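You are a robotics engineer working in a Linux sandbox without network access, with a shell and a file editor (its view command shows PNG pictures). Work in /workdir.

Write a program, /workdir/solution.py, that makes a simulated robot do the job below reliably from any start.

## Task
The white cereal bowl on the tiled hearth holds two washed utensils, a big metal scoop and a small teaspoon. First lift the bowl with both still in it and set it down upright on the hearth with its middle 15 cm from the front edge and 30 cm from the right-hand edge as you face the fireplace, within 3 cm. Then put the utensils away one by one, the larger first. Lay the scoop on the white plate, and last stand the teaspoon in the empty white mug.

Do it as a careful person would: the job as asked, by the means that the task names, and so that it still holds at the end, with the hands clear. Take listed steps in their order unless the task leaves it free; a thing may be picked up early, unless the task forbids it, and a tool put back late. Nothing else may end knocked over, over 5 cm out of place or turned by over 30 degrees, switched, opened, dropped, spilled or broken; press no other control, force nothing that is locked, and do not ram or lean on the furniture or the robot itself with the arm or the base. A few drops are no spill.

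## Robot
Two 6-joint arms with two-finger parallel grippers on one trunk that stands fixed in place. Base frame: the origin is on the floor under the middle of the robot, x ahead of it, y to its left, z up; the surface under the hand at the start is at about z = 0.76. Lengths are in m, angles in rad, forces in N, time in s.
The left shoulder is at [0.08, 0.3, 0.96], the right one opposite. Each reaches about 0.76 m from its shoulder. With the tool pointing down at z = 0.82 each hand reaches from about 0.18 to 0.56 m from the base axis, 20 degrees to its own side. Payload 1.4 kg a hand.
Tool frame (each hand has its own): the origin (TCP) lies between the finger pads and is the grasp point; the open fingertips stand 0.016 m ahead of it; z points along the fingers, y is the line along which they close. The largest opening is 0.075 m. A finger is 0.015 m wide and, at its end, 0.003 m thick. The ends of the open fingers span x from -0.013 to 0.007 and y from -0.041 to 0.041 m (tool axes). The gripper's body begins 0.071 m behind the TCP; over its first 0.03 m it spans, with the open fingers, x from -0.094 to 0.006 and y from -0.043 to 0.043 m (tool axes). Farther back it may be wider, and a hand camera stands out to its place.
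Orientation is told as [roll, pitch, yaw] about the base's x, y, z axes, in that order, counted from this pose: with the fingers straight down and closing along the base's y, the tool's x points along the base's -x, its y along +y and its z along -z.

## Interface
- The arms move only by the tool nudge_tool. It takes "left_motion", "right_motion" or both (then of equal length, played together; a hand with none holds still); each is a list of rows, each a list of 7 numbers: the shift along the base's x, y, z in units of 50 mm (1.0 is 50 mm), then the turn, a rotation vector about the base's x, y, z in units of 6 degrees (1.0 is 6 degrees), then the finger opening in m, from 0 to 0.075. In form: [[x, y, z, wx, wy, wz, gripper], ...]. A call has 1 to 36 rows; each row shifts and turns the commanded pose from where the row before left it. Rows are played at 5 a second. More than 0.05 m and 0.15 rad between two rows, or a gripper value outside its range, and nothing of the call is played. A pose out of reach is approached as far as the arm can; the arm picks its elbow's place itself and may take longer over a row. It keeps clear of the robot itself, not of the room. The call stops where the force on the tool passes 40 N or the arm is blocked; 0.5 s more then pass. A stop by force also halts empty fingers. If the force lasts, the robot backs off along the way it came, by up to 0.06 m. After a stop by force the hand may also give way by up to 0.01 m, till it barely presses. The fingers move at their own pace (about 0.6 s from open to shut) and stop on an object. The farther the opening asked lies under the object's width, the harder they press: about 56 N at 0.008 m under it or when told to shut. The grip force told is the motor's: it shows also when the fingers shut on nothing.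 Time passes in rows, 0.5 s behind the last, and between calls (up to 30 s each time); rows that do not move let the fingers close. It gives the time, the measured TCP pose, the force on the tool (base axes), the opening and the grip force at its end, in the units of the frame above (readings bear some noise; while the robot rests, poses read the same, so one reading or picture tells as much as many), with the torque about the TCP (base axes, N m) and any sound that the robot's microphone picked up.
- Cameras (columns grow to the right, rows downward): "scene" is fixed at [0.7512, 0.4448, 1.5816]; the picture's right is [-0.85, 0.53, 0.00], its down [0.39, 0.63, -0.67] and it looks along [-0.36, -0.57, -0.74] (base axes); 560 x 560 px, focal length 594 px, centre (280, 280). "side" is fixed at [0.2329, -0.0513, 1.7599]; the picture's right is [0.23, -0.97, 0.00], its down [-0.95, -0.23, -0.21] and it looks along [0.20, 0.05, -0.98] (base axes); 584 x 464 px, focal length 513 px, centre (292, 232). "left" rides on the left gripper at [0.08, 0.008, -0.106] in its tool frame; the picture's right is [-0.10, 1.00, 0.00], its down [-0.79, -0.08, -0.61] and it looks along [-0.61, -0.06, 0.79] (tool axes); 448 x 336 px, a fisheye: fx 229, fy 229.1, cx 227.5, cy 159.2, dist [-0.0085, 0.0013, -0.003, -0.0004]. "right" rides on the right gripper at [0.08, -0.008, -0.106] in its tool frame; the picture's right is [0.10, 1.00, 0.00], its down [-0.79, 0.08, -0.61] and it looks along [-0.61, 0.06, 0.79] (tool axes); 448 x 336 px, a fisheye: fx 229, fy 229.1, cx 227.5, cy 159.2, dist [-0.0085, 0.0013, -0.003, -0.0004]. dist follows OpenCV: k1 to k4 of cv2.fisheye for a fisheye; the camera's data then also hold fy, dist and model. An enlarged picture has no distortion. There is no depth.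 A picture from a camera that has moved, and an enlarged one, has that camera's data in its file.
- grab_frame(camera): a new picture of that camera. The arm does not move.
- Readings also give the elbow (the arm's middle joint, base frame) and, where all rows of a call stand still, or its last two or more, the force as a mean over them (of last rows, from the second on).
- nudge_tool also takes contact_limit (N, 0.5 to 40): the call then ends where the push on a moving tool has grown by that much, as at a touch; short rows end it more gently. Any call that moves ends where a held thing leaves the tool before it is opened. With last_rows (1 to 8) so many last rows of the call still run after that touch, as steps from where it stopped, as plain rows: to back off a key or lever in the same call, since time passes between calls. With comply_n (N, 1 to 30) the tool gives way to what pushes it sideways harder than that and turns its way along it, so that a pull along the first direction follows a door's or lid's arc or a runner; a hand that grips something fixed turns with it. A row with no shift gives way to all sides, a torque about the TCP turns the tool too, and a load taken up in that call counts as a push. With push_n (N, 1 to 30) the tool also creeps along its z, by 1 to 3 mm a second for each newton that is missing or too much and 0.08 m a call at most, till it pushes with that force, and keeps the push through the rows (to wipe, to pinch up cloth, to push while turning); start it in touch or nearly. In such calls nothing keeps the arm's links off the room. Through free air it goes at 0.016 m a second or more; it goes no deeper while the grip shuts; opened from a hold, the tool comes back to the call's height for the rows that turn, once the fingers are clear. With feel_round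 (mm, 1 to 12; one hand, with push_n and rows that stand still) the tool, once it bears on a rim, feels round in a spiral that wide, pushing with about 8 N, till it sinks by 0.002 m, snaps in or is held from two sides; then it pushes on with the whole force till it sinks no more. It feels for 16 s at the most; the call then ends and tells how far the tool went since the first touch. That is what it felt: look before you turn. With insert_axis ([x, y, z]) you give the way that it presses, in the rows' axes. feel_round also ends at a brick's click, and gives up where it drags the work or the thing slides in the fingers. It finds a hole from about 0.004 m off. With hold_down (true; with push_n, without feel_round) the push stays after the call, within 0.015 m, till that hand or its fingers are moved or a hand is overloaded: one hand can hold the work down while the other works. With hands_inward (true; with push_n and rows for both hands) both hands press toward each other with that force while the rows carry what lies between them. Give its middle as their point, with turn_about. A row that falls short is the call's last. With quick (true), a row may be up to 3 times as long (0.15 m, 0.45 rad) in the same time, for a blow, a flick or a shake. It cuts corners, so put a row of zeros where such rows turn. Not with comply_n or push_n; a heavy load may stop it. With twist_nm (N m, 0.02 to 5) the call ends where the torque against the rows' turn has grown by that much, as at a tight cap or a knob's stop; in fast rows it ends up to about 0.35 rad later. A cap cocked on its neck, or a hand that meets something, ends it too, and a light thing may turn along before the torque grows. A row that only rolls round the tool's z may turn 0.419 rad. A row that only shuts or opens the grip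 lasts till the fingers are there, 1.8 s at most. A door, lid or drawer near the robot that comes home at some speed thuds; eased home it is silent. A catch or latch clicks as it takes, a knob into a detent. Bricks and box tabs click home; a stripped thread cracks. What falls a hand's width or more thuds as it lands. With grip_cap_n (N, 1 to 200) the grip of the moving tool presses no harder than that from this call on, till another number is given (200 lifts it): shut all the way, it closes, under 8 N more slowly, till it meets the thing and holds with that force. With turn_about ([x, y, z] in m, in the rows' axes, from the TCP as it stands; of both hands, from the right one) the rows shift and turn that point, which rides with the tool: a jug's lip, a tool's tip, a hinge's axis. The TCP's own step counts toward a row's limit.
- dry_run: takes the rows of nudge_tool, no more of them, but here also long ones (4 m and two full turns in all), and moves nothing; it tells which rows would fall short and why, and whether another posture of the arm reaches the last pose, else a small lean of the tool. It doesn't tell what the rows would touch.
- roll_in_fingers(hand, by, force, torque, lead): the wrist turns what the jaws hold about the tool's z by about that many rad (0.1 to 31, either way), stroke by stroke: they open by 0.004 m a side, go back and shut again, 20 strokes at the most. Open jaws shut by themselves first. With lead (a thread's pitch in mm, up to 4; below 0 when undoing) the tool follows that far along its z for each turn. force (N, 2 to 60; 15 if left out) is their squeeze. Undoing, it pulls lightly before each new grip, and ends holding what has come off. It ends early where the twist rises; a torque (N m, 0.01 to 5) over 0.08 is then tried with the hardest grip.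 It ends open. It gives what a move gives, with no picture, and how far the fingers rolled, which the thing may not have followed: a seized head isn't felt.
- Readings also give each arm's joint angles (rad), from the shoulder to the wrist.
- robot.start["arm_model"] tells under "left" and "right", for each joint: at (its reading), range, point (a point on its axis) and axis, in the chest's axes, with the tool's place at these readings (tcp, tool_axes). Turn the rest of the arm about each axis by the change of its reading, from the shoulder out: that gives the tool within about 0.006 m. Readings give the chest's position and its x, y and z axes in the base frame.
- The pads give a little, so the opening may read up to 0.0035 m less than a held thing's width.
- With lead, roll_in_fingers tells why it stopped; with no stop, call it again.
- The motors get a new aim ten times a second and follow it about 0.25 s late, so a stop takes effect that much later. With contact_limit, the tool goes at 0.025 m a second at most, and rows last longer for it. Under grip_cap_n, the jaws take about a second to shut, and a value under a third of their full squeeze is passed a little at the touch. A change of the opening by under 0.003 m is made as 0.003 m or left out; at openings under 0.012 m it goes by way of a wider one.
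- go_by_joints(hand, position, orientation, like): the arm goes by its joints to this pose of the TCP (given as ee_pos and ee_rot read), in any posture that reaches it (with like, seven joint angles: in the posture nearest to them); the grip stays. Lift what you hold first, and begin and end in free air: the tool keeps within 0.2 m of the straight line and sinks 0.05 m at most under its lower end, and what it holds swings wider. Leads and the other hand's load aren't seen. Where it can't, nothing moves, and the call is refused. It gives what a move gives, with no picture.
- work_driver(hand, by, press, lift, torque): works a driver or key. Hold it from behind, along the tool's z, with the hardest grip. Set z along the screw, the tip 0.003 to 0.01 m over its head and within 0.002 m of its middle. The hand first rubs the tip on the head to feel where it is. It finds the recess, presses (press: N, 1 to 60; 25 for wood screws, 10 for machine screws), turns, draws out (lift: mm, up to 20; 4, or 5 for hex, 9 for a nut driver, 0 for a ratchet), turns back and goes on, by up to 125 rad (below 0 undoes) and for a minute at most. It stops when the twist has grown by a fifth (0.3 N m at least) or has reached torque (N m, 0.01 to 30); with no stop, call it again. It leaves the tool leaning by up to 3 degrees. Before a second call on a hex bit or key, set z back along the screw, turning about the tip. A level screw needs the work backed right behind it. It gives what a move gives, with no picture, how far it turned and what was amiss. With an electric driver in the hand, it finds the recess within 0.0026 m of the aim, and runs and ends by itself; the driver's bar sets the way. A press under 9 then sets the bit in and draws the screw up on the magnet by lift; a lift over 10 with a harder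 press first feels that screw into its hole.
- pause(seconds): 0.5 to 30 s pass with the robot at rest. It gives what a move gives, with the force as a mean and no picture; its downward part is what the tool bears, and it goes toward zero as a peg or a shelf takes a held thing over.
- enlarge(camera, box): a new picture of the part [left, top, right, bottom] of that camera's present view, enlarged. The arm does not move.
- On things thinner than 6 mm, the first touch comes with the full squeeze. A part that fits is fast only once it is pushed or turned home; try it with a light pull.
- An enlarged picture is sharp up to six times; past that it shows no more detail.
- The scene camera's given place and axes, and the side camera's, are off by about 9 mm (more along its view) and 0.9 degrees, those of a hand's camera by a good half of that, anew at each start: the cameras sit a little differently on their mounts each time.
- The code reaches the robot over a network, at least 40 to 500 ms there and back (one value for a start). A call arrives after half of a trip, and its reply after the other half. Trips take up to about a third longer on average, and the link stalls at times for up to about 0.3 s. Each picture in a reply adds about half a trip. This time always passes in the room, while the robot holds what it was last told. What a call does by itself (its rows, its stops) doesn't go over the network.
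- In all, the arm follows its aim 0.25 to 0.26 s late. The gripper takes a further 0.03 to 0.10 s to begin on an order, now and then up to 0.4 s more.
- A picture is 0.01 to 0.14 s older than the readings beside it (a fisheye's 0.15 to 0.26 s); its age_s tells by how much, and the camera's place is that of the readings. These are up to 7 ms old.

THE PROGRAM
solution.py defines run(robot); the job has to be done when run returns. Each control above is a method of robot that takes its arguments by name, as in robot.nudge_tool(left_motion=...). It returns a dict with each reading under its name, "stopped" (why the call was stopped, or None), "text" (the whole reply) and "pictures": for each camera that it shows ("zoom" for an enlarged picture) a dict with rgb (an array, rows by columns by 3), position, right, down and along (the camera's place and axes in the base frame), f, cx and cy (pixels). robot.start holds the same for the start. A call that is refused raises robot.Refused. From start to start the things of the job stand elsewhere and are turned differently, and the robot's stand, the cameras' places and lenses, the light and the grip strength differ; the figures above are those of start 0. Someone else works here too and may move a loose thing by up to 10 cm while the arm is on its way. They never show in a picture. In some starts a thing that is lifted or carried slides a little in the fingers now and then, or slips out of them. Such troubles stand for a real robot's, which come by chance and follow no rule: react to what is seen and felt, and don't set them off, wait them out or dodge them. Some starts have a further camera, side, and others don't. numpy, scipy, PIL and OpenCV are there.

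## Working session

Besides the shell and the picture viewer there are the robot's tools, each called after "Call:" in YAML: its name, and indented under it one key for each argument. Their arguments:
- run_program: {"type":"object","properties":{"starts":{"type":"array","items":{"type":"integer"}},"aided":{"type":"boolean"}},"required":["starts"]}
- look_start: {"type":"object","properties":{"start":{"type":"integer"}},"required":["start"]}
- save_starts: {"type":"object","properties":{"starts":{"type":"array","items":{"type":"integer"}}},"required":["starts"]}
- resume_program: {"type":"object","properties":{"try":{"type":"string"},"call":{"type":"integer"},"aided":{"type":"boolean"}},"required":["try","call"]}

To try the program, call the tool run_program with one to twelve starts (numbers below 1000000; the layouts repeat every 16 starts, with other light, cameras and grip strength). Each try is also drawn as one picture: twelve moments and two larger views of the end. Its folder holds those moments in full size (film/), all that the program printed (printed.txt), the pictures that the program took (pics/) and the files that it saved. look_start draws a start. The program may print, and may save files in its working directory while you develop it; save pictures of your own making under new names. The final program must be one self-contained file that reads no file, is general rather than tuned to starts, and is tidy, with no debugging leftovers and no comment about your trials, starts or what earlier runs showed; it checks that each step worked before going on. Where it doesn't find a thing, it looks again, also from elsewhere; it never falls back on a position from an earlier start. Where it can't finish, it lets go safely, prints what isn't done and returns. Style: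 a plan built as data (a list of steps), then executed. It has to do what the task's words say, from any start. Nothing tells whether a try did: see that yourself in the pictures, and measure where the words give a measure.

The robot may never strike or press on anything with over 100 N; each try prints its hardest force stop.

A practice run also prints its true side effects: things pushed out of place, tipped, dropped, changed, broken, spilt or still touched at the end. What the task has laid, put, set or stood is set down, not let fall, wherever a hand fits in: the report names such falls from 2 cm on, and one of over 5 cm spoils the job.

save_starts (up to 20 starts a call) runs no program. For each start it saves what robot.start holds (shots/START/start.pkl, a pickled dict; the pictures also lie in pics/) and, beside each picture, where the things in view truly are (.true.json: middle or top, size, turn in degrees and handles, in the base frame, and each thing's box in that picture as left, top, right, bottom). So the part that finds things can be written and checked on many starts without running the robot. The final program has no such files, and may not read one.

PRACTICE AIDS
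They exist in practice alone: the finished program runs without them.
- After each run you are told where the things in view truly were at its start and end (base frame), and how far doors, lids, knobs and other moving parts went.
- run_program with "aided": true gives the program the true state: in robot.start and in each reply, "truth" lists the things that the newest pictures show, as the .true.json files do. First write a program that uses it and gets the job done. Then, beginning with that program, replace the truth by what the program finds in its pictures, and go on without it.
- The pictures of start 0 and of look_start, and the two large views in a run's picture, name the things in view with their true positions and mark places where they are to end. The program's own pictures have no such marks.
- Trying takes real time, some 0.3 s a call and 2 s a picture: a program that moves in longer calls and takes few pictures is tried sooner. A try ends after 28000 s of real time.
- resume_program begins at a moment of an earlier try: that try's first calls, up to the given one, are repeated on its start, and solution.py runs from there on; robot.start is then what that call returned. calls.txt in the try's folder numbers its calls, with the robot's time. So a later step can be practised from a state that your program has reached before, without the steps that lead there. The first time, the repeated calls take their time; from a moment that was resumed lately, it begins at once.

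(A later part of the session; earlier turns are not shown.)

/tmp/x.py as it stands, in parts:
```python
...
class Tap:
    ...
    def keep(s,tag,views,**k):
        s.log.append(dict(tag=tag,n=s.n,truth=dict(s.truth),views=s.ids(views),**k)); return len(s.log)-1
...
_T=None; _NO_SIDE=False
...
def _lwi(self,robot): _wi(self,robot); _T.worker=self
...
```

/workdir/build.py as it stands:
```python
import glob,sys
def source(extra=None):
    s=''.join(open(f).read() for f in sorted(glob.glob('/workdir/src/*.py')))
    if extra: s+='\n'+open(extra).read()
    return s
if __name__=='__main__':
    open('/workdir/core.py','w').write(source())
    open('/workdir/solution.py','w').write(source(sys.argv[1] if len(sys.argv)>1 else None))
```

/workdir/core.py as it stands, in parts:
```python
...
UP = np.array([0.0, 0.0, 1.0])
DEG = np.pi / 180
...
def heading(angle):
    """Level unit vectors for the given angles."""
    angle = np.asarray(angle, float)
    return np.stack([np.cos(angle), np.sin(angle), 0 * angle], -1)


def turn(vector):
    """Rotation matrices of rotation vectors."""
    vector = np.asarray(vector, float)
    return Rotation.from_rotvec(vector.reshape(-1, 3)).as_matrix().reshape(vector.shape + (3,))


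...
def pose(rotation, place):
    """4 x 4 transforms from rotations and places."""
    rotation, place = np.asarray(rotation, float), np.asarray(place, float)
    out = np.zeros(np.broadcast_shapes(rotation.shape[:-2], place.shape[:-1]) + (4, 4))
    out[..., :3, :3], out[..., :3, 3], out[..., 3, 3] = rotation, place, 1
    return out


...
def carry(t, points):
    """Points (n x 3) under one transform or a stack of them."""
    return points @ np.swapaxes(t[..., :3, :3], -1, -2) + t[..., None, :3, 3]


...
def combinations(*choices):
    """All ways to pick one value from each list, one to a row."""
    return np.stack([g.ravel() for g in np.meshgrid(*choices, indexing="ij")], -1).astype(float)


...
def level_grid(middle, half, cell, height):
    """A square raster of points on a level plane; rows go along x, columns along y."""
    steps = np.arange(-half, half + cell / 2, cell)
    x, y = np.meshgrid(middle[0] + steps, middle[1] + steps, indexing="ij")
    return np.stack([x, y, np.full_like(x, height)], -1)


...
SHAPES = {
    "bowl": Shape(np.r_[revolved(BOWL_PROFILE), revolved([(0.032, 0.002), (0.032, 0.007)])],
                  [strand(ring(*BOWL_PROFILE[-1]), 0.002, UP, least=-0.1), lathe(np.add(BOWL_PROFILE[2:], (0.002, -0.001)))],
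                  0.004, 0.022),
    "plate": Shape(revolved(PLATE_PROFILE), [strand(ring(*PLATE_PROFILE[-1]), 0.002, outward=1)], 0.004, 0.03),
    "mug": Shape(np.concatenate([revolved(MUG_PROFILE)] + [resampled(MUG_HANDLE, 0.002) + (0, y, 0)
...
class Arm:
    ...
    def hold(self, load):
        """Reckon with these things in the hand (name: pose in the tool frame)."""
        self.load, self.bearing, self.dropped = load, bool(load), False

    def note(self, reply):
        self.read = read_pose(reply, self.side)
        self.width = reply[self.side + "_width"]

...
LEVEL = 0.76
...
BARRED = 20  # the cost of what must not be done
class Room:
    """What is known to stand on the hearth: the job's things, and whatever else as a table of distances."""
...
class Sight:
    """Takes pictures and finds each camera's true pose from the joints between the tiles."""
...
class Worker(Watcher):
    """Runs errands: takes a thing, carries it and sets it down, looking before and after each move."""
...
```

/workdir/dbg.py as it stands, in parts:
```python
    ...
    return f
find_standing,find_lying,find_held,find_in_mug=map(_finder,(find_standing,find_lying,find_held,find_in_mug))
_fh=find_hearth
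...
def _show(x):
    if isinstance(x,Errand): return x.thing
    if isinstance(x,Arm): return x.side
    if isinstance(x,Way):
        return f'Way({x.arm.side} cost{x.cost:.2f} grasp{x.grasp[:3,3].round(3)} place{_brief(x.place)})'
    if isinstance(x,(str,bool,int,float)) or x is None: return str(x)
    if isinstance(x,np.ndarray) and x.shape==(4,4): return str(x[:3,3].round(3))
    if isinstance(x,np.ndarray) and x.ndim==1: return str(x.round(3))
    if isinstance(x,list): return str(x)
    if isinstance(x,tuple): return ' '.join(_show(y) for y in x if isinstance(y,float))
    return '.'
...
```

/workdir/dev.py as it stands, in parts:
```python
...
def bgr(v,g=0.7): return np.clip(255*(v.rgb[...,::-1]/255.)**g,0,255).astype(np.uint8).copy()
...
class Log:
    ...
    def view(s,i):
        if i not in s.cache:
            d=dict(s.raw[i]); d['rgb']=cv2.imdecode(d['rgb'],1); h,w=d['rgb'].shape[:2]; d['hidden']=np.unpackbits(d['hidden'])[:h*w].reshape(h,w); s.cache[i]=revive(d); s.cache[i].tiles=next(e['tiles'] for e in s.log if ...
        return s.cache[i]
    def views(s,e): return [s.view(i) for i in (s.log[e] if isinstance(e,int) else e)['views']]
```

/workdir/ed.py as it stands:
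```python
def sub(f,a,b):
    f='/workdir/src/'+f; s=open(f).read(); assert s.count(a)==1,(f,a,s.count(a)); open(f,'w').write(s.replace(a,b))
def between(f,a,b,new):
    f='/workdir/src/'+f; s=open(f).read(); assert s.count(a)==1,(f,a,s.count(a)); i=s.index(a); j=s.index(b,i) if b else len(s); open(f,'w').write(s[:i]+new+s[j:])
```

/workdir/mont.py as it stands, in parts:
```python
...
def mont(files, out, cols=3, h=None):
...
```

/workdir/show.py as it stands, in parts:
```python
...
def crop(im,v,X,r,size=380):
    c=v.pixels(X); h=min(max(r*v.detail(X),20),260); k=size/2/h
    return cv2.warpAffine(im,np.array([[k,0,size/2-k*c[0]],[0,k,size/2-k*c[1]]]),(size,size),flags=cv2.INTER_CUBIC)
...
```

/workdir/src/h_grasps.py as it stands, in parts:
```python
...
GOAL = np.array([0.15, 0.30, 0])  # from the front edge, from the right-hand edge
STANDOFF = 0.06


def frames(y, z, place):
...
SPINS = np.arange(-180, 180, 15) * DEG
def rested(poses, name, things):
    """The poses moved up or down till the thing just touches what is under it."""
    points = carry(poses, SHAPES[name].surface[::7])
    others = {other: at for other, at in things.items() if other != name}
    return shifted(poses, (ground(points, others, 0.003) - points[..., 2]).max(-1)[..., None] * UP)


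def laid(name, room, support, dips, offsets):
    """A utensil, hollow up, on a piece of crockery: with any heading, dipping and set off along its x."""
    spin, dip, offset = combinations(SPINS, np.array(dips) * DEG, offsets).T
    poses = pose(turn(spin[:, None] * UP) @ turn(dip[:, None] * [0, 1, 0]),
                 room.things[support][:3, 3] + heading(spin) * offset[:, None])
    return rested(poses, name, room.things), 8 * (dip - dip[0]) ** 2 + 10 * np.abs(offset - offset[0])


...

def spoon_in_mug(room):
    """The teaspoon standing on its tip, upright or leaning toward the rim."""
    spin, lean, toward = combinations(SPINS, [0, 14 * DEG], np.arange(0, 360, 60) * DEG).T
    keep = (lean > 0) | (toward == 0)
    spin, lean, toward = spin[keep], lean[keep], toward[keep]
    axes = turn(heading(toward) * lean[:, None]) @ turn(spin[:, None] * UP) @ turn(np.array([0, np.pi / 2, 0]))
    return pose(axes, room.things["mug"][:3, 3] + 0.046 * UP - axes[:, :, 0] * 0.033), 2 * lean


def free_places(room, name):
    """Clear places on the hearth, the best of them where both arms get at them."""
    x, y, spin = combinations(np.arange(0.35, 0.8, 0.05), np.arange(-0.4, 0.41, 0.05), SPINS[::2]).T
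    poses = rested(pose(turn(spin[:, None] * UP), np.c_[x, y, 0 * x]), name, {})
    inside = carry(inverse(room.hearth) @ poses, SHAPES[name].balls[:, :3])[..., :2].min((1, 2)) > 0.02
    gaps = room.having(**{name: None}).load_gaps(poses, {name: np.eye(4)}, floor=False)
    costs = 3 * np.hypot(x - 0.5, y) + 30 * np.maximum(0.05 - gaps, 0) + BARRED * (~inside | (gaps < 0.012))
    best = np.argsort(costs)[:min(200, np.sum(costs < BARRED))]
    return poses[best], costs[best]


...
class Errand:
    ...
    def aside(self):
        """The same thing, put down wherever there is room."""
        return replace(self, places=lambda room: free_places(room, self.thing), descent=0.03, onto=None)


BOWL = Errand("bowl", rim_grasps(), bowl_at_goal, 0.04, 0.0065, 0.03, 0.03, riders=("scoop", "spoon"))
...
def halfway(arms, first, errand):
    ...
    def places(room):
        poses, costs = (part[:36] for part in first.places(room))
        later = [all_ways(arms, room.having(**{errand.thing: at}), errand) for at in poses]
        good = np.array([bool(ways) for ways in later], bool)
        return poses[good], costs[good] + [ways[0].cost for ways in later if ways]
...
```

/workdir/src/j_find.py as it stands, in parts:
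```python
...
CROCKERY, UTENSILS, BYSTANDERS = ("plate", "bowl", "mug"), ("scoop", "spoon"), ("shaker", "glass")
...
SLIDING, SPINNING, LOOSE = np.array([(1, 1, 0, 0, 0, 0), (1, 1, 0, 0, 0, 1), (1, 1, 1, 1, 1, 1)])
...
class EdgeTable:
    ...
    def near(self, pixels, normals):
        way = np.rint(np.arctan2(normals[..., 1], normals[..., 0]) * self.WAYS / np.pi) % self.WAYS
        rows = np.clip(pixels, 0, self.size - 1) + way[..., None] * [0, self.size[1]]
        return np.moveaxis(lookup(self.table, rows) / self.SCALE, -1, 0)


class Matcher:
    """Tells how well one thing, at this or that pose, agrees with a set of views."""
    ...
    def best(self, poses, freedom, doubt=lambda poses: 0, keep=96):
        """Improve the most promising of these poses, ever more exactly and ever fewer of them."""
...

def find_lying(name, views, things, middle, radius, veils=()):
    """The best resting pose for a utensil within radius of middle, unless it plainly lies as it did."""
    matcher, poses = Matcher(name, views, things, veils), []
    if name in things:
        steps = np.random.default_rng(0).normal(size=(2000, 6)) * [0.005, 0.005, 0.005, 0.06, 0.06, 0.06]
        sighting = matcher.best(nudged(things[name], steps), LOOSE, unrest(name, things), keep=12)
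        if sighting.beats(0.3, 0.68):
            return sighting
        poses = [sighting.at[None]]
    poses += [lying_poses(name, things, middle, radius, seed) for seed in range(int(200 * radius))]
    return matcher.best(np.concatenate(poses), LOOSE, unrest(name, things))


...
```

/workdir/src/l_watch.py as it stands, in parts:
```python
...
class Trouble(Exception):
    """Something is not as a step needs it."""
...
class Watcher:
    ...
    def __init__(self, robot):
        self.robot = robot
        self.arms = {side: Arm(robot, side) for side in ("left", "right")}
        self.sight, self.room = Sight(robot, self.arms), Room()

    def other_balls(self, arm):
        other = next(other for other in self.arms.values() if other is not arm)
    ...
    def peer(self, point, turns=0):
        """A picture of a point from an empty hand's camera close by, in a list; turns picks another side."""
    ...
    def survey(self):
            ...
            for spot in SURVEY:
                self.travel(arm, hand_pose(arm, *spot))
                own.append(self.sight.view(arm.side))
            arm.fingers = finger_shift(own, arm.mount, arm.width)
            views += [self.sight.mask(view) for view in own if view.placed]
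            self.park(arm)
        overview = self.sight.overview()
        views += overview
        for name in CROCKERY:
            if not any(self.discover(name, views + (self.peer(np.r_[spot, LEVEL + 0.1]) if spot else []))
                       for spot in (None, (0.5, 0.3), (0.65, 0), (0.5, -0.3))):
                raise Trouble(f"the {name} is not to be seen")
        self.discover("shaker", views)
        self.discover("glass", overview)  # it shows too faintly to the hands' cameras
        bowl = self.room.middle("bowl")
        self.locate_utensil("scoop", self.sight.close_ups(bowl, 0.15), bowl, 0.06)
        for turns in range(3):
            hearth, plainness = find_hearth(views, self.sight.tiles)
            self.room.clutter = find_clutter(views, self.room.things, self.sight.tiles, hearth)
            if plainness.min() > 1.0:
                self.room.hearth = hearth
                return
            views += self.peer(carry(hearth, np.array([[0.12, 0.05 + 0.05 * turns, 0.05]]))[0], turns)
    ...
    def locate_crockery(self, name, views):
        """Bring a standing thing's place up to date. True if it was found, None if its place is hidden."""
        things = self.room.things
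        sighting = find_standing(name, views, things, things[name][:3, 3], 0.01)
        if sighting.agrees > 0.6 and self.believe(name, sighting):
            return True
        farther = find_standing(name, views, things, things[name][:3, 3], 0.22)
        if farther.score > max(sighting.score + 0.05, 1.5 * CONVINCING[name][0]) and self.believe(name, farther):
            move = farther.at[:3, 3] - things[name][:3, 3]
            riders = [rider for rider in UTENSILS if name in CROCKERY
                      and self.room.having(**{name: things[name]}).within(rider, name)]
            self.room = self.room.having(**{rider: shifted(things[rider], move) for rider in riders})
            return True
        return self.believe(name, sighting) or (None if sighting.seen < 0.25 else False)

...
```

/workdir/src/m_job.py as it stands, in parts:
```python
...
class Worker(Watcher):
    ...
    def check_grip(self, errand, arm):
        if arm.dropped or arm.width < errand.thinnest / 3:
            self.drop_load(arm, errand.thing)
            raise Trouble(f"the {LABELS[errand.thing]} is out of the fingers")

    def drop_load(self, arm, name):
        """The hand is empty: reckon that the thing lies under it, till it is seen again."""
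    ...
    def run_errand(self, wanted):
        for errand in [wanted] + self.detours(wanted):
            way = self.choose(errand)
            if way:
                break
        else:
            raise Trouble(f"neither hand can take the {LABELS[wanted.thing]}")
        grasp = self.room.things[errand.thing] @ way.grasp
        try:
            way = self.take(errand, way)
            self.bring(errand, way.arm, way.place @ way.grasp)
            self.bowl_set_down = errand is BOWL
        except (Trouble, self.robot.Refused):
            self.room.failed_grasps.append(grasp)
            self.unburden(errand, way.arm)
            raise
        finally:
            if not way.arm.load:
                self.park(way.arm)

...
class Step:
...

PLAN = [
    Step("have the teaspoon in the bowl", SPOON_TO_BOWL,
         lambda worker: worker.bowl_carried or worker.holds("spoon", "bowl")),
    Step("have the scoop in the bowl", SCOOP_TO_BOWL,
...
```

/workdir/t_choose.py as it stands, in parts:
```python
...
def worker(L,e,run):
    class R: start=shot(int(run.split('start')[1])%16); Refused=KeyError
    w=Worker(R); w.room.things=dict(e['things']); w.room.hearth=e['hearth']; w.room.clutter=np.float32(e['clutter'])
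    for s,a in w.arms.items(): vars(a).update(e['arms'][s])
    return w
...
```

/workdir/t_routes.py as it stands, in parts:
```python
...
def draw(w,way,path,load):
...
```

View /workdir/v/a.png

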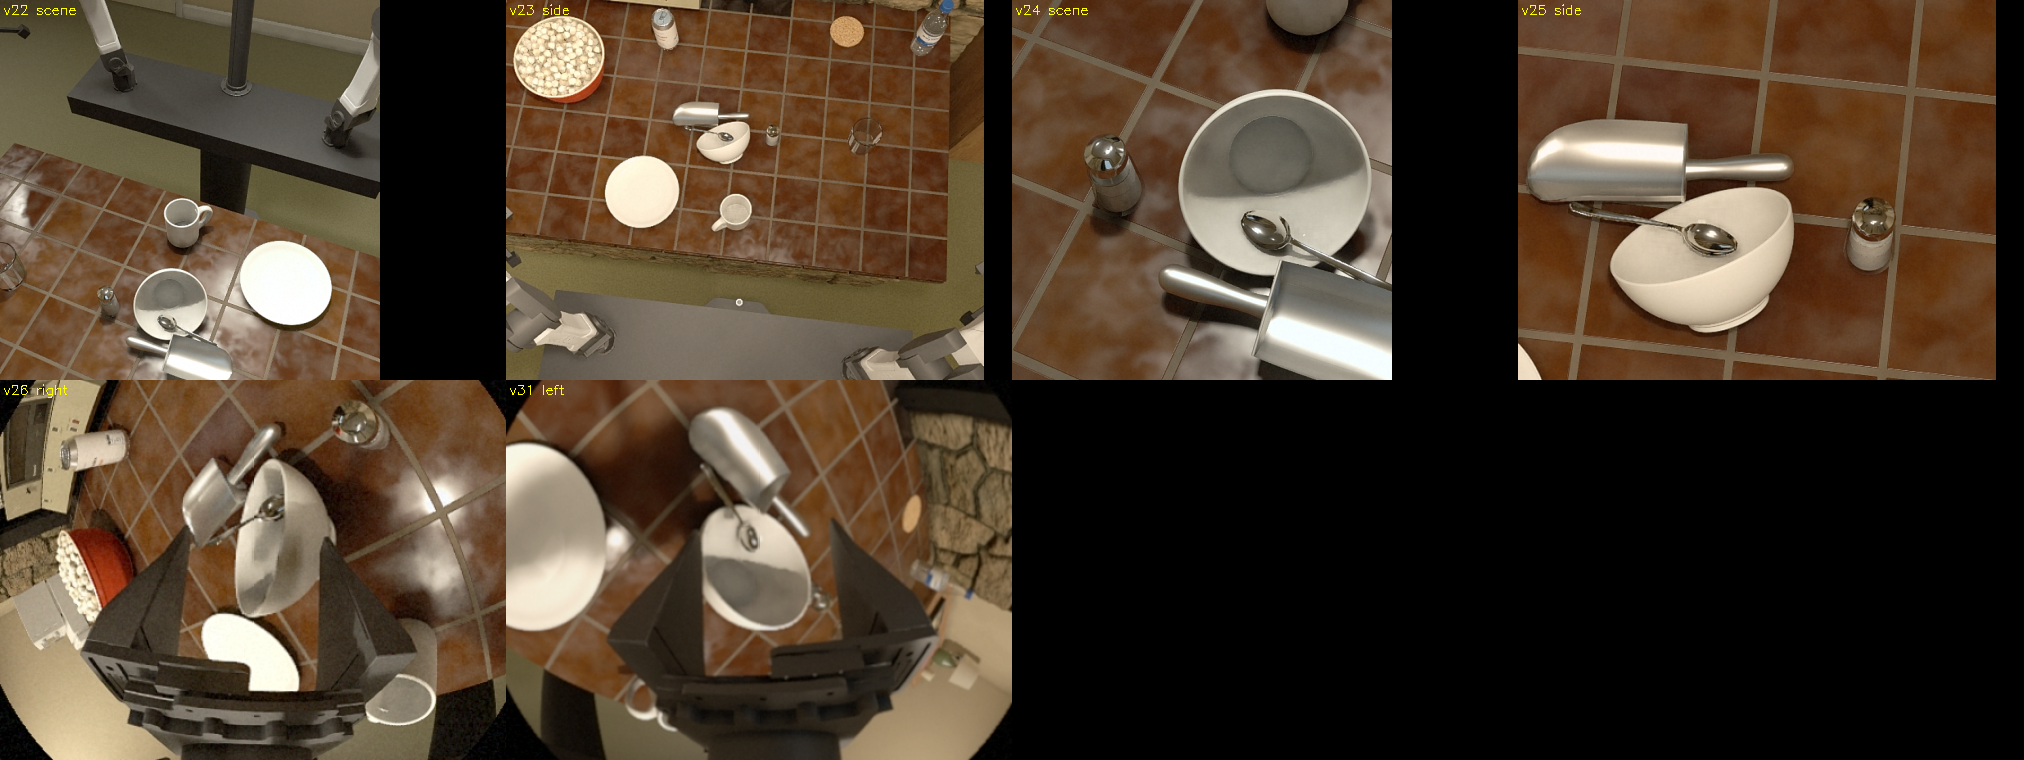

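```bash
cd /workdir && cp -r src src_030 && cat > /tmp/e.py <<'EOF'
from ed import *
sub('src/h_grasps.py','''def laid(name, room, support, dips, offsets):
    """A utensil, hollow up, on a piece of crockery: with any heading, dipping and set off along its x."""
    spin, dip, offset = combinations(SPINS, np.array(dips) * DEG, offsets).T
    poses = pose(turn(spin[:, None] * UP) @ turn(dip[:, None] * [0, 1, 0]),
                 room.things[support][:3, 3] + heading(spin) * offset[:, None])
    return rested(poses, name, room.things), 8 * (dip - dip[0]) ** 2 + 10 * np.abs(offset - offset[0])
''','''def any_side_up(name, things, poses, costs):
    """These places at rest on what is under them, and then, at a cost, with a utensil rolled over."""
    rolls = np.array({"scoop": [0, 180], "spoon": [0, 180, 90, -90]}.get(name, [0]))[:, None]
    poses = poses @ pose(turn(rolls * [DEG, 0, 0]), np.zeros(3))[:, None]
    return rested(poses.reshape(-1, 4, 4), name, things), np.ravel(costs + ROLLED * (rolls != 0))


def laid(name, room, support, dips, offsets):
    """A utensil on a piece of crockery: with any heading, dipping and set off along its x."""
    spin, dip, offset = combinations(SPINS, np.array(dips) * DEG, offsets).T
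    poses = pose(turn(spin[:, None] * UP) @ turn(dip[:, None] * [0, 1, 0]),
                 room.things[support][:3, 3] + heading(spin) * offset[:, None])
    return any_side_up(name, room.things, poses, 8 * (dip - dip[0]) ** 2 + 10 * np.abs(offset - offset[0]))
''')
sub('src/h_grasps.py','STANDOFF = 0.06\n','STANDOFF = 0.06\nROLLED = 5  # the cost of laying a utensil down with its hollow not up\n')
between('src/h_grasps.py','def spoon_in_mug(room):','def free_places','''def spoon_in_mug(room):
    """The teaspoon on its tip, upright or leaning toward the rim; if the hand needs room, just off the bottom."""
    choices = combinations(SPINS, [0, 14 * DEG], np.arange(0, 360, 60) * DEG, [0, 0.006, 0.012])
    spin, lean, toward, short = choices[(choices[:, 1] > 0) | (choices[:, 2] == 0)].T
    axes = turn(heading(toward) * lean[:, None]) @ turn(spin[:, None] * UP) @ turn(np.array([0, np.pi / 2, 0]))
    middles = room.things["mug"][:3, 3] + (0.046 + short[:, None]) * UP - axes[:, :, 0] * 0.033
    return pose(axes, middles), 2 * lean + 200 * short


''')
sub('src/h_grasps.py','''    return poses[best], costs[best]
''','''    return any_side_up(name, {}, poses[best], costs[best])
''')
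sub('src/h_grasps.py','''    costs = 3 * np.hypot(x - 0.5, y) + 30 * np.maximum(0.05 - gaps, 0) + BARRED * (~inside | (gaps < 0.012))
''','''    near = room.things[name][:2, 3] if name == "bowl" and name in room.things else (0.5, 0)
    costs = 3 * np.hypot(x - near[0], y - near[1]) + 30 * np.maximum(0.05 - gaps, 0)
    costs += BARRED * (~inside | (gaps < 0.012))
''') if False else None
sub('src/h_grasps.py','''        poses, costs = (part[:36] for part in first.places(room))
''','''        poses, costs = first.places(room)
        poses, costs = poses[costs < ROLLED][:36], costs[costs < ROLLED][:36]
''')
sub('src/j_find.py','''def find_lying(''','''def find_fallen(name, views, things, middle, half):
    """The best pose for a bowl that has had a fall: upright, or tipped onto its wall."""
    upright = find_standing(name, views, things, middle, max(half, 0.08))
    tilts = turn(heading(SPINS)[:, None] * 48 * DEG)
    places = level_grid(upright.at[:3, 3], 0.07, 0.007, LEVEL).reshape(-1, 3)
    poses = pose(tilts, places + rested(pose(tilts, LEVEL * UP), name, {})[..., :3, 3] - LEVEL * UP)

    def doubt(poses):
        return 12 * np.maximum(np.abs(rested(poses, name, {})[:, 2, 3] - poses[:, 2, 3]) - 0.003, 0)

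    tipped = Matcher(name, views, things).best(poses.reshape(-1, 4, 4), LOOSE, doubt, keep=24)
    return tipped if tipped.at[2, 2] < 0.93 and tipped.score > 1.1 * upright.score + 0.02 else upright


def find_lying(''')
sub('src/l_watch.py','''        self.sight, self.room = Sight(robot, self.arms), Room()
''','''        self.sight, self.room = Sight(robot, self.arms), Room()
        self.bowl_fell = False
''')
sub('src/l_watch.py','''        sighting = find_standing(name, views, things, things[name][:3, 3], 0.01)
''','''        find = find_fallen if name == "bowl" and self.bowl_fell else find_standing
        sighting = find(name, views, things, things[name][:3, 3], 0.01)
''')
sub('src/l_watch.py','farther = find_standing(name','farther = find(name')
sub('src/l_watch.py','''        for name in CROCKERY:
            if not any(self.locate_crockery(name, overview + (self.peer(self.room.middle(name), turns) if turns >= 0 else []))
                       for turns in range(-1, 3)):
                raise Trouble(f"the {name} is not to be seen")
''','''        for name in CROCKERY:
            middle = self.room.middle(name)
            if (name != "bowl" or not self.bowl_fell) and self.locate_crockery(name, overview):
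                continue
            if not any(self.locate_crockery(name, overview + self.peer(middle, turns)) for turns in range(3)):
                raise Trouble(f"the {name} is not to be seen")
''')
sub('src/m_job.py','''            self.drop_load(arm, errand.thing)
            raise''','''            self.drop_load(arm, errand.thing)
            self.bowl_fell |= errand.thing == "bowl"
            raise''')
sub('src/m_job.py','''            self.bowl_set_down = errand is BOWL
''','''            self.bowl_set_down = errand is BOWL
            self.bowl_fell &= errand.thing != "bowl"
''')
sub('src/m_job.py','''PLAN = [
''','''PLAN = [
    Step("have the bowl upright", BOWL.aside(), lambda worker: worker.room.things["bowl"][2, 2] > 0.93),
''')
sub('dbg.py','find_standing,find_lying,find_held,find_in_mug=map(_finder,(find_standing,find_lying,find_held,find_in_mug))','find_standing,find_lying,find_held,find_in_mug,find_fallen=map(_finder,(find_standing,find_lying,find_held,find_in_mug,find_fallen))')
sub('dbg.py',"    if isinstance(x,list): return str(x)\n","    if isinstance(x,list): return str([y for y in x if isinstance(y,str)])\n")
EOF
python /tmp/e.py && python build.py dbg.py && cat > t_fall.py <<'EOF'
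from dev import *; from core import *; import sys,time; import show; from mont import mont
np.set_printoptions(precision=3,suppress=True,linewidth=200)
L=Log('027_start17'); e=L.log[51]; th=e['things']; ims=[]
for ids in ([22,23],[22,23,26],[22,26],[22,31],[22]):
    vs=[L.view(i) for i in ids]; t=time.time(); s=find_fallen('bowl',vs,th,th['bowl'][:3,3],0.01)
    print(ids,f'{s.score:.2f} {s.seen:.2f} {s.agrees:.2f}',s.at[:3,2],carry(s.at,SHAPES['bowl'].middle[None])[0],f'{time.time()-t:.0f}s', 'upright %.2f'%find_standing('bowl',vs,th,th['bowl'][:3,3],0.1).score)
    if len(ids)==3: T=dict(th,bowl=s.at)
print('true',carry(e['W'],np.array([e['truth']['cereal bowl']['centre']])))
for name,ids in (('scoop',[24,25]),('scoop',[26,27,28]),('scoop',[31,32,33]),('spoon',[24,25]),('spoon',[31,32,33])):
    vs=[L.view(i) for i in ids]; c=carry(e['W'],np.array([L.log[54]['truth'][{'scoop':'popcorn scoop','spoon':'teaspoon'}[name]]['centre']]))[0]
    s=find_lying(name,vs,{k:v for k,v in T.items() if k!='spoon' and k!=name},c+[0.01,0.01,0],0.05); m=carry(s.at,SHAPES[name].middle[None])[0]
    print(name,ids,f'{s.score:.2f} {s.seen:.2f} {s.agrees:.2f}',(m-c)*1000,s.at[:3,0],s.at[2,2]); T[name]=s.at
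    for v in vs[-3:]:
        if len(ims)<12:
            im=bgr(v); show.draw(im,v,name,s.at,k=0.6); show.draw(im,v,'bowl',T['bowl'],(255,0,0),0.6); ims.append(show.crop(im,v,m,0.14))
mont(ims,'v/a.png',4)
# upright bowls must stay upright
for run in ('027_start9','027_start3','027_start1','027_start6','027_start11'):
    L=Log(run)
    for e in [e for e in L.log if e['tag']=='find_standing' and e['name']=='bowl'][1:4]:
        vs=L.views(e)
        for sub in (vs,[v for v in vs if v.camera!='side']):
            s=find_fallen('bowl',sub,e['things'],e['at'][:3,3],0.01); print(run[4:],[v.camera for v in sub],f'{s.score:.2f} up{s.at[2,2]:.2f}',end=' | ')
        print()
EOF
OMP_NUM_THREADS=1 python t_fall.py
```

```text
Traceback (most recent call last):
  File "/tmp/e.py", line 2, in <module>
    sub('src/h_grasps.py','''def laid(name, room, support, dips, offsets):
    ~~~^^^^^^^^^^^^^^^^^^^^^^^^^^^^^^^^^^^^^^^^^^^^^^^^^^^^^^^^^^^^^^^^^^^
  File "/workdir/ed.py", line 2, in sub
    f='/workdir/src/'+f; s=open(f).read(); assert s.count(a)==1,(f,a,s.count(a)); open(f,'w').write(s.replace(a,b))
                           ~~~~^^^
FileNotFoundError: [Errno 2] No such file or directory: '/workdir/src/src/h_grasps.py'
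python3.13: can't open file '/workdir/t_fall.py': [Errno 2] No such file or directory
```

View /workdir/v/a.png

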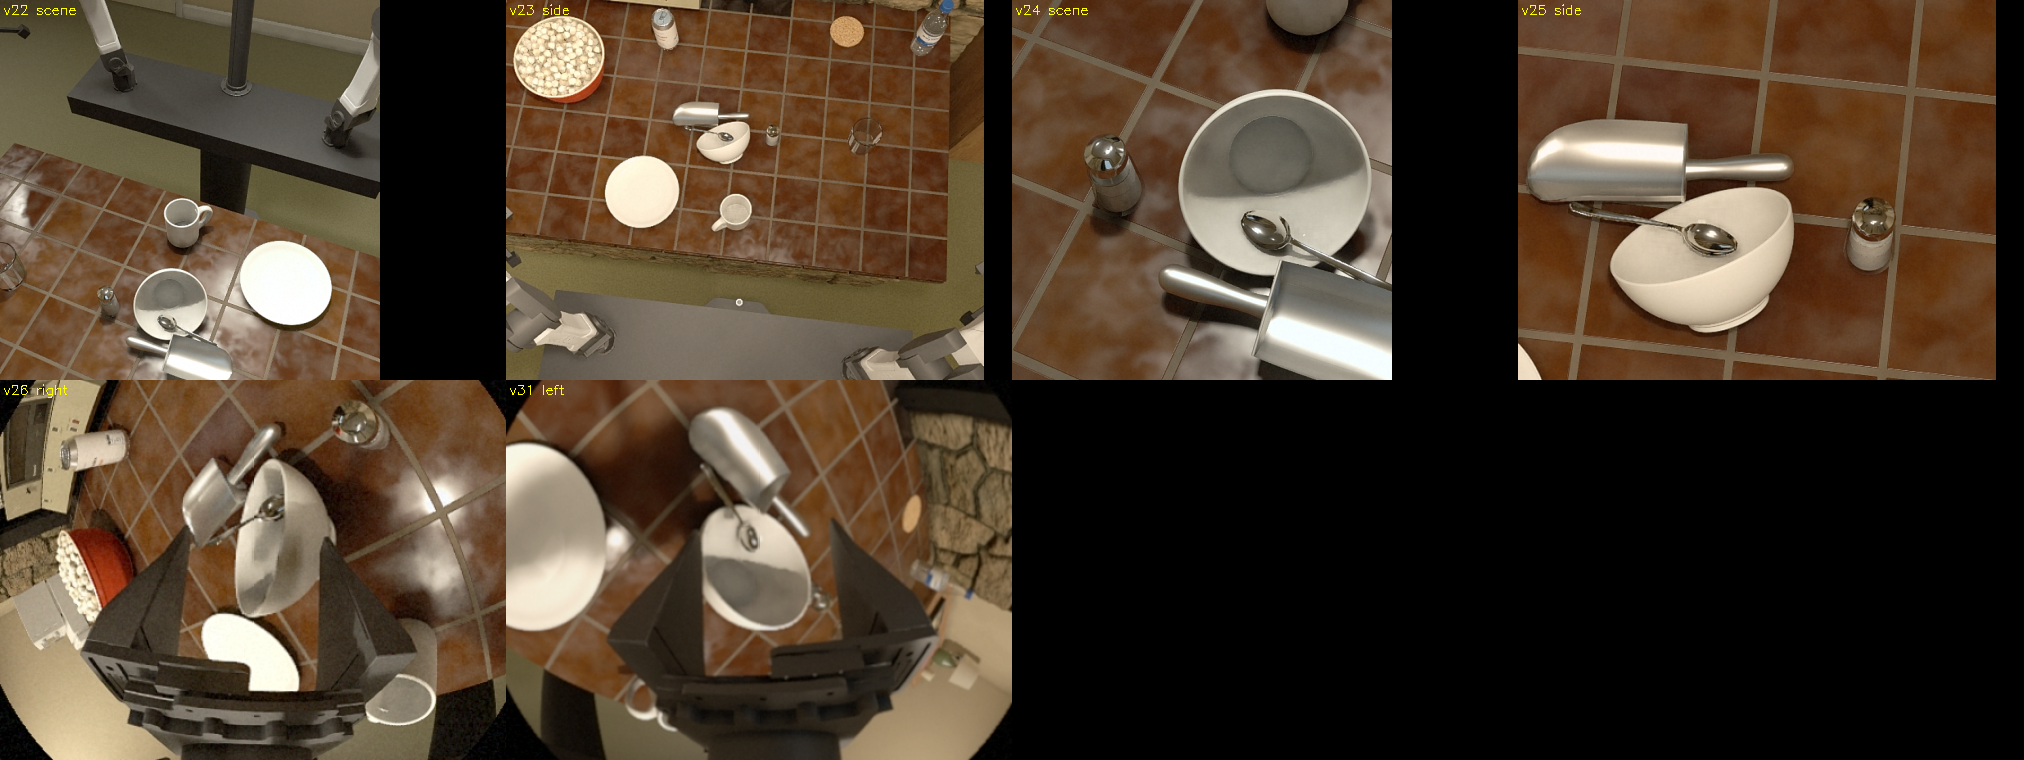

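```bash
cd /workdir && sed -i "s#'src/#'#g; s#'dbg.py'#'../dbg.py'#g" /tmp/e.py && PYTHONPATH=/workdir python /tmp/e.py && python build.py dbg.py; cat > t_fall.py <<'EOF'
from dev import *; from core import *; import sys,time; import show; from mont import mont
np.set_printoptions(precision=3,suppress=True,linewidth=200)
L=Log('027_start17'); e=L.log[51]; th=e['things']; ims=[]
for ids in ([22,23],[22,23,26],[22,26],[22,31],[22]):
    vs=[L.view(i) for i in ids]; t=time.time(); s=find_fallen('bowl',vs,th,th['bowl'][:3,3],0.01)
    print(ids,f'{s.score:.2f} {s.seen:.2f} {s.agrees:.2f}',s.at[:3,2],carry(s.at,SHAPES['bowl'].middle[None])[0],f'{time.time()-t:.0f}s', 'upright %.2f'%find_standing('bowl',vs,th,th['bowl'][:3,3],0.1).score)
    if len(ids)==3: T=dict(th,bowl=s.at)
print('true',carry(e['W'],np.array([e['truth']['cereal bowl']['centre']])))
for name,ids in (('scoop',[24,25]),('scoop',[26,27,28]),('scoop',[31,32,33]),('spoon',[24,25]),('spoon',[31,32,33])):
    vs=[L.view(i) for i in ids]; c=carry(e['W'],np.array([L.log[54]['truth'][{'scoop':'popcorn scoop','spoon':'teaspoon'}[name]]['centre']]))[0]
    s=find_lying(name,vs,{k:v for k,v in T.items() if k!='spoon' and k!=name},c+[0.01,0.01,0],0.05); m=carry(s.at,SHAPES[name].middle[None])[0]
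    print(name,ids,f'{s.score:.2f} {s.seen:.2f} {s.agrees:.2f}',(m-c)*1000,s.at[:3,0],s.at[2,2]); T[name]=s.at
    for v in vs[-3:]:
        if len(ims)<8:
            im=bgr(v); show.draw(im,v,name,s.at,k=0.6); show.draw(im,v,'bowl',T['bowl'],(255,0,0),0.6); ims.append(show.crop(im,v,m,0.14))
mont(ims,'v/a.png',4)
# upright bowls must stay upright
for run in ('027_start9','027_start3','027_start1','027_start6','027_start11'):
    L=Log(run)
    for e in [e for e in L.log if e['tag']=='find_standing' and e['name']=='bowl'][1:4]:
        vs=L.views(e)
        for sub in (vs,[v for v in vs if v.camera!='side']):
            s=find_fallen('bowl',sub,e['things'],e['at'][:3,3],0.01); print(run[4:],[v.camera for v in sub],f'{s.score:.2f} up{s.at[2,2]:.2f}',end=' | ')
        print()
EOF
OMP_NUM_THREADS=1 python t_fall.py
```

```text
[22, 23] 0.40 0.65 0.81 [0.618 0.384 0.686] [0.597 0.084 0.809] 1s upright 0.21
[22, 23, 26] 0.55 0.90 0.81 [0.621 0.39  0.68 ] [0.597 0.084 0.81 ] 2s upright 0.15
[22, 26] 0.39 0.59 0.88 [0.614 0.39  0.686] [0.597 0.084 0.809] 1s upright 0.13
[22, 31] 0.41 0.69 0.81 [0.611 0.406 0.679] [0.597 0.084 0.81 ] 1s upright 0.15
[22] 0.31 0.55 0.78 [0.416 0.33  0.848] [0.607 0.089 0.807] 1s upright 0.19
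true [[0.599 0.085 0.808]]
scoop [24, 25] 0.45 1.36 0.61 [-1.792  0.745  3.723] [ 0.114 -0.993  0.041] 0.9321465715844867
scoop [26, 27, 28] 0.58 2.04 0.54 [-1.505  0.899  0.487] [ 0.102 -0.992  0.081] 0.9603443572814625
scoop [31, 32, 33] 0.61 2.17 0.53 [-1.481  1.246  0.619] [ 0.105 -0.99   0.09 ] 0.9593389802454934
spoon [24, 25] 0.61 1.34 0.76 [-1.995 -1.11  -5.277] [-0.105 -0.992 -0.068] 0.9957985725122258
spoon [31, 32, 33] 0.90 2.03 0.72 [-2.75  -1.74  -3.918] [-0.09  -0.993 -0.074] 0.973997416619872
start9 ['scene', 'side'] 0.34 up1.00 | start9 ['scene'] 0.22 up1.00 | 
start9 ['scene', 'side', 'right'] 0.36 up1.00 | start9 ['scene', 'right'] 0.26 up1.00 | 
start9 ['scene', 'side'] 0.29 up1.00 | start9 ['scene'] 0.23 up0.74 | 
start3 ['scene', 'side'] 0.36 up1.00 | start3 ['scene'] 0.14 up1.00 | 
start3 ['scene', 'side', 'left'] 0.48 up1.00 | start3 ['scene', 'left'] 0.26 up1.00 | 
start3 ['scene', 'side'] 0.37 up1.00 | start3 ['scene'] 0.21 up1.00 | 
start1 ['scene', 'side'] 0.34 up1.00 | start1 ['scene'] 0.21 up1.00 | 
start1 ['scene', 'side', 'left'] 0.35 up1.00 | start1 ['scene', 'left'] 0.28 up1.00 | 
start1 ['scene', 'side'] 0.25 up1.00 | start1 ['scene'] 0.17 up1.00 | 
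start6 ['scene', 'side'] 0.38 up1.00 | start6 ['scene'] 0.17 up1.00 | 
start6 ['scene', 'side', 'right'] 0.46 up1.00 | start6 ['scene', 'right'] 0.29 up1.00 | 
start6 ['scene', 'side'] 0.21 up1.00 | start6 ['scene'] 0.06 up1.00 | 
start11 ['scene', 'side'] 0.28 up1.00 | start11 ['scene'] 0.15 up1.00 | 
start11 ['scene', 'side', 'left'] 0.33 up1.00 | start11 ['scene', 'left'] 0.21 up1.00 | 
start11 ['scene', 'side'] 0.37 up1.00 | start11 ['scene'] 0.15 up1.00 | 
```

Call:
run_program:
  starts: [17,9,2,5,7,13]
  aided: true

```text
start 17: the program ran to its end; ended at 333 s after 129 calls; force stops 0; side effects: none; picture: runs/031_start17/film.png
truly, at the start (base frame, m): cereal bowl middle [0.66, 0.088, 0.794], turned -90.0 degrees; hearth front strip top [0.445, 0.4, 0.76], turned -90.0 degrees; popcorn scoop middle [0.683, 0.085, 0.841], turned -79.0 degrees; side plate middle [0.448, 0.282, 0.77], turned 81.0 degrees; teaspoon middle [0.66, 0.087, 0.824], turned -90.0 degrees; mug middle [0.399, 0.035, 0.807], turned 134.0 degrees; tumbler middle [0.66, -0.3, 0.806], turned -90.0 degrees; salt shaker middle [0.64, -0.052, 0.804], turned -90.0 degrees; popcorn bowl middle [0.765, 0.537, 0.825], turned -90.0 degrees
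truly, at the end (base frame, m): cereal bowl middle [0.449, -0.253, 0.794], turned -105.0 degrees; hearth front strip top [0.445, 0.4, 0.76], turned -90.0 degrees; popcorn scoop middle [0.465, 0.259, 0.788], turned -55.0 degrees; side plate middle [0.448, 0.282, 0.77], turned 81.0 degrees; teaspoon middle [0.409, 0.044, 0.831], turned -97.0 degrees; mug middle [0.399, 0.035, 0.807], turned 134.0 degrees
truly, parts that move: orange can ring pull turns from 0 (shut) to 100 (open) degrees: -0 at the start, -0 to -0 on the way, -0 at the end; recorder record button slides from 0 (shut) to 2 (open) mm: -0 at the start, -0 to -0 on the way, -0 at the end
All done.

start 9: the program ran to its end; ended at 375 s after 135 calls; force stops 0; side effects: none; picture: runs/031_start9/film.png
truly, at the start (base frame, m): cereal bowl middle [0.718, -0.07, 0.794], turned -90.0 degrees; hearth front strip top [0.395, 0.35, 0.76], turned -90.0 degrees; popcorn scoop middle [0.743, -0.074, 0.841], turned -77.0 degrees; side plate middle [0.524, 0.219, 0.77], turned -9.0 degrees; teaspoon middle [0.718, -0.071, 0.824], turned -90.0 degrees; mug middle [0.401, -0.011, 0.807], turned -65.0 degrees; tumbler middle [0.61, -0.35, 0.806], turned -90.0 degrees; salt shaker middle [0.698, -0.21, 0.804], turned -90.0 degrees; popcorn bowl middle [0.715, 0.487, 0.825], turned -90.0 degrees
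truly, at the end (base frame, m): cereal bowl middle [0.4, -0.3, 0.794], turned -75.0 degrees; hearth front strip top [0.395, 0.35, 0.76], turned -90.0 degrees; popcorn scoop middle [0.536, 0.193, 0.789], turned -71.0 degrees; side plate middle [0.524, 0.219, 0.77], turned -8.0 degrees; teaspoon middle [0.381, 0.028, 0.834], turned -66.0 degrees; mug middle [0.401, -0.011, 0.807], turned -65.0 degrees; tumbler middle [0.61, -0.35, 0.806], turned -90.0 degrees
truly, parts that move: cassette slot flap turns from 0 (shut) to 90 (open) degrees: -0 at the start, -0 to -0 on the way, -0 at the end; selector sixth input button slides from 0 (shut) to 3 (open) mm: -0 at the start, -0 to -0 on the way, -0 at the end; selector fifth input button slides from 0 (shut) to 3 (open) mm: -0 at the start, -0 to -0 on the way, -0 at the end; orange can ring pull turns from 0 (shut) to 100 (open) degrees: -0 at the start, -0 to -0 on the way, -0 at the end; recorder stop button slides from 0 (shut) to 2 (open) mm: -0 at the start, -0 to -0 on the way, -0 at the end; recorder fast forward button slides from 0 (shut) to 2 (open) mm: -0 at the start, -0 to -0 on the way, -0 at the end; recorder play button slides from 0 (shut) to 2 (open) mm: -0 at the start, -0 to -0 on the way, -0 at the end; recorder counter reset button slides from 0 (shut) to 2 (open) mm: -0 at the start, -0 to -0 on the way, -0 at the end
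All done.

start 2: the program ran to its end; ended at 296 s after 131 calls; force stops 0; side effects: none; picture: runs/031_start2/film.png
truly, at the start (base frame, m): cereal bowl middle [0.578, -0.02, 0.794], turned -90.0 degrees; hearth front strip top [0.445, 0.4, 0.76], turned -90.0 degrees; popcorn scoop middle [0.604, -0.024, 0.841], turned -76.0 degrees; side plate middle [0.43, 0.258, 0.77], turned -139.0 degrees; teaspoon middle [0.578, -0.021, 0.824], turned -90.0 degrees; mug middle [0.382, -0.032, 0.807], turned 75.0 degrees; salt shaker middle [0.558, -0.16, 0.804], turned -90.0 degrees; tumbler middle [0.66, -0.3, 0.806], turned -90.0 degrees; popcorn bowl middle [0.765, 0.537, 0.825], turned -90.0 degrees
truly, at the end (base frame, m): cereal bowl middle [0.449, -0.248, 0.794], turned -33.0 degrees; hearth front strip top [0.445, 0.4, 0.76], turned -90.0 degrees; popcorn scoop middle [0.453, 0.241, 0.788], turned -40.0 degrees; side plate middle [0.43, 0.258, 0.77], turned -139.0 degrees; teaspoon middle [0.372, -0.024, 0.833], turned -79.0 degrees; mug middle [0.382, -0.032, 0.807], turned 75.0 degrees
truly, parts that move: orange can ring pull turns from 0 (shut) to 100 (open) degrees: -0 at the start, -0 to -0 on the way, -0 at the end
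All done.

start 5: the program ran to its end; ended at 325 s after 130 calls; force stops 0; side effects: none; picture: runs/031_start5/film.png
truly, at the start (base frame, m): cereal bowl middle [0.604, -0.02, 0.794], turned -90.0 degrees; hearth front strip top [0.445, 0.4, 0.76], turned -90.0 degrees; popcorn scoop middle [0.628, -0.023, 0.841], turned -78.0 degrees; side plate middle [0.509, 0.205, 0.77], turned -79.0 degrees; teaspoon middle [0.604, -0.021, 0.824], turned -90.0 degrees; mug middle [0.411, -0.077, 0.807], turned -133.0 degrees; salt shaker middle [0.584, -0.16, 0.804], turned -90.0 degrees; tumbler middle [0.66, -0.3, 0.806], turned -90.0 degrees; popcorn bowl middle [0.765, 0.537, 0.825], turned -90.0 degrees
truly, at the end (base frame, m): cereal bowl middle [0.449, -0.252, 0.794], turned -43.0 degrees; hearth front strip top [0.445, 0.4, 0.76], turned -90.0 degrees; popcorn scoop middle [0.53, 0.184, 0.788], turned -56.0 degrees; side plate middle [0.509, 0.205, 0.77], turned -79.0 degrees; teaspoon middle [0.442, -0.078, 0.832], turned 144.0 degrees; mug middle [0.411, -0.077, 0.807], turned -133.0 degrees
truly, parts that move: orange can ring pull turns from 0 (shut) to 100 (open) degrees: -0 at the start, -0 to -0 on the way, -0 at the end
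All done.

start 7: the program ran to its end; ended at 327 s after 131 calls; force stops 0; side effects: none; picture: runs/031_start7/film.png
truly, at the start (base frame, m): cereal bowl middle [0.66, -0.082, 0.794], turned -90.0 degrees; hearth front strip top [0.445, 0.4, 0.76], turned -90.0 degrees; popcorn scoop middle [0.685, -0.085, 0.841], turned -77.0 degrees; side plate middle [0.419, 0.161, 0.77], turned 47.0 degrees; teaspoon middle [0.66, -0.083, 0.824], turned -90.0 degrees; mug middle [0.489, -0.095, 0.807], turned 97.0 degrees; salt shaker middle [0.64, -0.222, 0.804], turned -90.0 degrees; tumbler middle [0.66, -0.3, 0.806], turned -90.0 degrees; popcorn bowl middle [0.765, 0.537, 0.825], turned -90.0 degrees
truly, at the end (base frame, m): cereal bowl middle [0.454, -0.251, 0.794], turned -58.0 degrees; hearth front strip top [0.445, 0.4, 0.76], turned -90.0 degrees; popcorn scoop middle [0.442, 0.147, 0.79], turned -43.0 degrees; side plate middle [0.419, 0.161, 0.77], turned 46.0 degrees; teaspoon middle [0.514, -0.126, 0.834], turned 145.0 degrees; mug middle [0.489, -0.095, 0.807], turned 97.0 degrees
truly, parts that move: orange can ring pull turns from 0 (shut) to 100 (open) degrees: -0 at the start, -0 to -0 on the way, -0 at the end
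All done.

start 13: the program ran to its end; ended at 309 s after 129 calls; force stops 0; side effects: none; picture: runs/031_start13/film.png
truly, at the start (base frame, m): cereal bowl middle [0.61, 0.013, 0.794], turned -90.0 degrees; hearth front strip top [0.395, 0.35, 0.76], turned -90.0 degrees; popcorn scoop middle [0.635, 0.01, 0.841], turned -77.0 degrees; side plate middle [0.402, 0.298, 0.77], turned -169.0 degrees; teaspoon middle [0.61, 0.012, 0.824], turned -90.0 degrees; mug middle [0.38, -0.065, 0.807], turned -135.0 degrees; tumbler middle [0.61, -0.35, 0.806], turned -90.0 degrees; salt shaker middle [0.59, -0.127, 0.804], turned -90.0 degrees; popcorn bowl middle [0.715, 0.487, 0.825], turned -90.0 degrees
truly, at the end (base frame, m): cereal bowl middle [0.397, -0.301, 0.794], turned -47.0 degrees; hearth front strip top [0.395, 0.35, 0.76], turned -90.0 degrees; popcorn scoop middle [0.424, 0.283, 0.79], turned -43.0 degrees; side plate middle [0.402, 0.298, 0.77], turned -169.0 degrees; teaspoon middle [0.39, -0.027, 0.833], turned -81.0 degrees; mug middle [0.38, -0.065, 0.807], turned -135.0 degrees; tumbler middle [0.61, -0.35, 0.806], turned -90.0 degrees
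truly, parts that move: orange can ring pull turns from 0 (shut) to 100 (open) degrees: -0 at the start, -0 to -0 on the way, -0 at the end
All done.
```

```bash
cd /workdir && cat > exp_resume.py <<'EOF'

# ---- resume a logged run: restores the worker's knowledge from its log
def _restore(w,run,n):
    import sys; sys.path.insert(0,'/workdir'); d=pickle.load(open(f'/workdir/runs/{run}/log.pkl','rb'))
    log=[e for e in d['log'] if e['n']<=n]
    ch=[e for e in log if e['tag']=='choose'][-1]; st=[e for e in log if 'arms' in e][-1]
    w.room.things=dict([e for e in log if 'things' in e][-1]['things']); w.room.hearth=ch['hearth']; w.room.clutter=np.float32(ch['clutter'])
    for s,a in w.arms.items():
        vars(a).update(st['arms'][s]); a.hold({}); a.note(_T.r.start)
        a.aim=[e for e in log if e['tag']=='play' and e['side']==s][-1]['aims'][-1]
    w.sight.tiles=next(e['tiles'] for e in log if e['tag']=='hearth')
    for v in d['views'].values():
        if v['camera'] in ('scene','side') and v['camera'] not in w.sight.fixed and not (_NO_SIDE and v['camera']=='side'): w.sight.fixed[v['camera']]=v['pose']
    _T.keep('hearth',[],hearth=w.room.hearth,tiles=w.sight.tiles)
def _resumed(run,n,shot,after):
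    def init(self,robot):
        _T.start=pickle.load(open(f'/workdir/shots/{shot}/start.pkl','rb')); _lwi(self,robot); _restore(self,run,n); after(self)
    Worker.__init__=init
EOF
cat > /tmp/y.py <<'EOF'
def _after(w):
    w.bowl_fell=True
    e=pickle.load(open('/workdir/runs/027_start17/log.pkl','rb'))['log'][50]; w.room.things=dict(e['things'])
_resumed('027_start17',44,17,_after)
_MOST_PICS=260
EOF
cat dbg.py exp_resume.py /tmp/y.py > /tmp/x.py; python build.py /tmp/x.py; sed -n 40,47p runs/027_start17/calls.txt | cut -c1-120; grep -h "route.*0\.8[0-9]*\] cost" runs/031_start17/log.txt | tail -30 | grep -n "" | sed -n 5,12p; grep "play.*lag" runs/031_start17/log.txt | cut -c1-140
```

```text
40 116.9 s nudge_tool
41 117.9 s go_by_joints
42 120.2 s nudge_tool
43 122.6 s nudge_tool
44 127.6 s nudge_tool
45 127.9 s grab_frame
46 128.3 s grab_frame
47 130.3 s enlarge
5:[24 t=44]   route left [ 0.394 -0.215  0.845] cost2.71 top0.875 
6:[24 t=44]   route left [ 0.396 -0.21   0.845] cost2.58 top0.876 
7:[24 t=44]   route left [ 0.391 -0.239  0.845] cost2.59 top0.873 
8:[24 t=44]   route left [ 0.409 -0.19   0.845] cost2.33 top0.871 
9:[24 t=44]   route left [ 0.394 -0.257  0.844] cost3.11 top0.883 
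10:[24 t=44]   route right [ 0.391 -0.228  0.844] cost2.11 top0.868 
11:[39 t=114]   route left [ 0.396 -0.204  0.842] cost2.71 top0.871 
12:[57 t=156]   route right [ 0.461 -0.34   0.895] cost0.00 top0.978 
[34 t=114]   play 23 tool [0.599 0.119 0.84 ] F [-2.6  1.2 -4. ] w0.0118 lag [0.037 0.136]
[40 t=128]   play 36 tool [ 0.398 -0.204  0.851] F [-1.3  3.3 -4.2] w0.0114 lag [0.048 0.161]
[46 t=136]    play 6 tool [ 0.397 -0.208  0.839] F [ 1.5 -2.4 -3.5] w0.0114 lag [0.046 0.148]
[47 t=138]    play 6 tool [ 0.397 -0.21   0.838] F [ 0.4 -0.5 -2.5] w0.0114 lag [0.049 0.161]
[48 t=140]    play 7 tool [ 0.397 -0.209  0.825] F [ 1.5 -0.8  0. ] w0.0114 lag [0.04  0.141]
[49 t=142]    play 5 tool [ 0.396 -0.205  0.816] F [-1.8  2.6 -2.4] w0.0114 lag [0.04  0.137]
[50 t=145]    play 10 tool [ 0.394 -0.205  0.814] F [-4.2  5.3 -0.3] w0.0110 lag [0.003 0.012]
```

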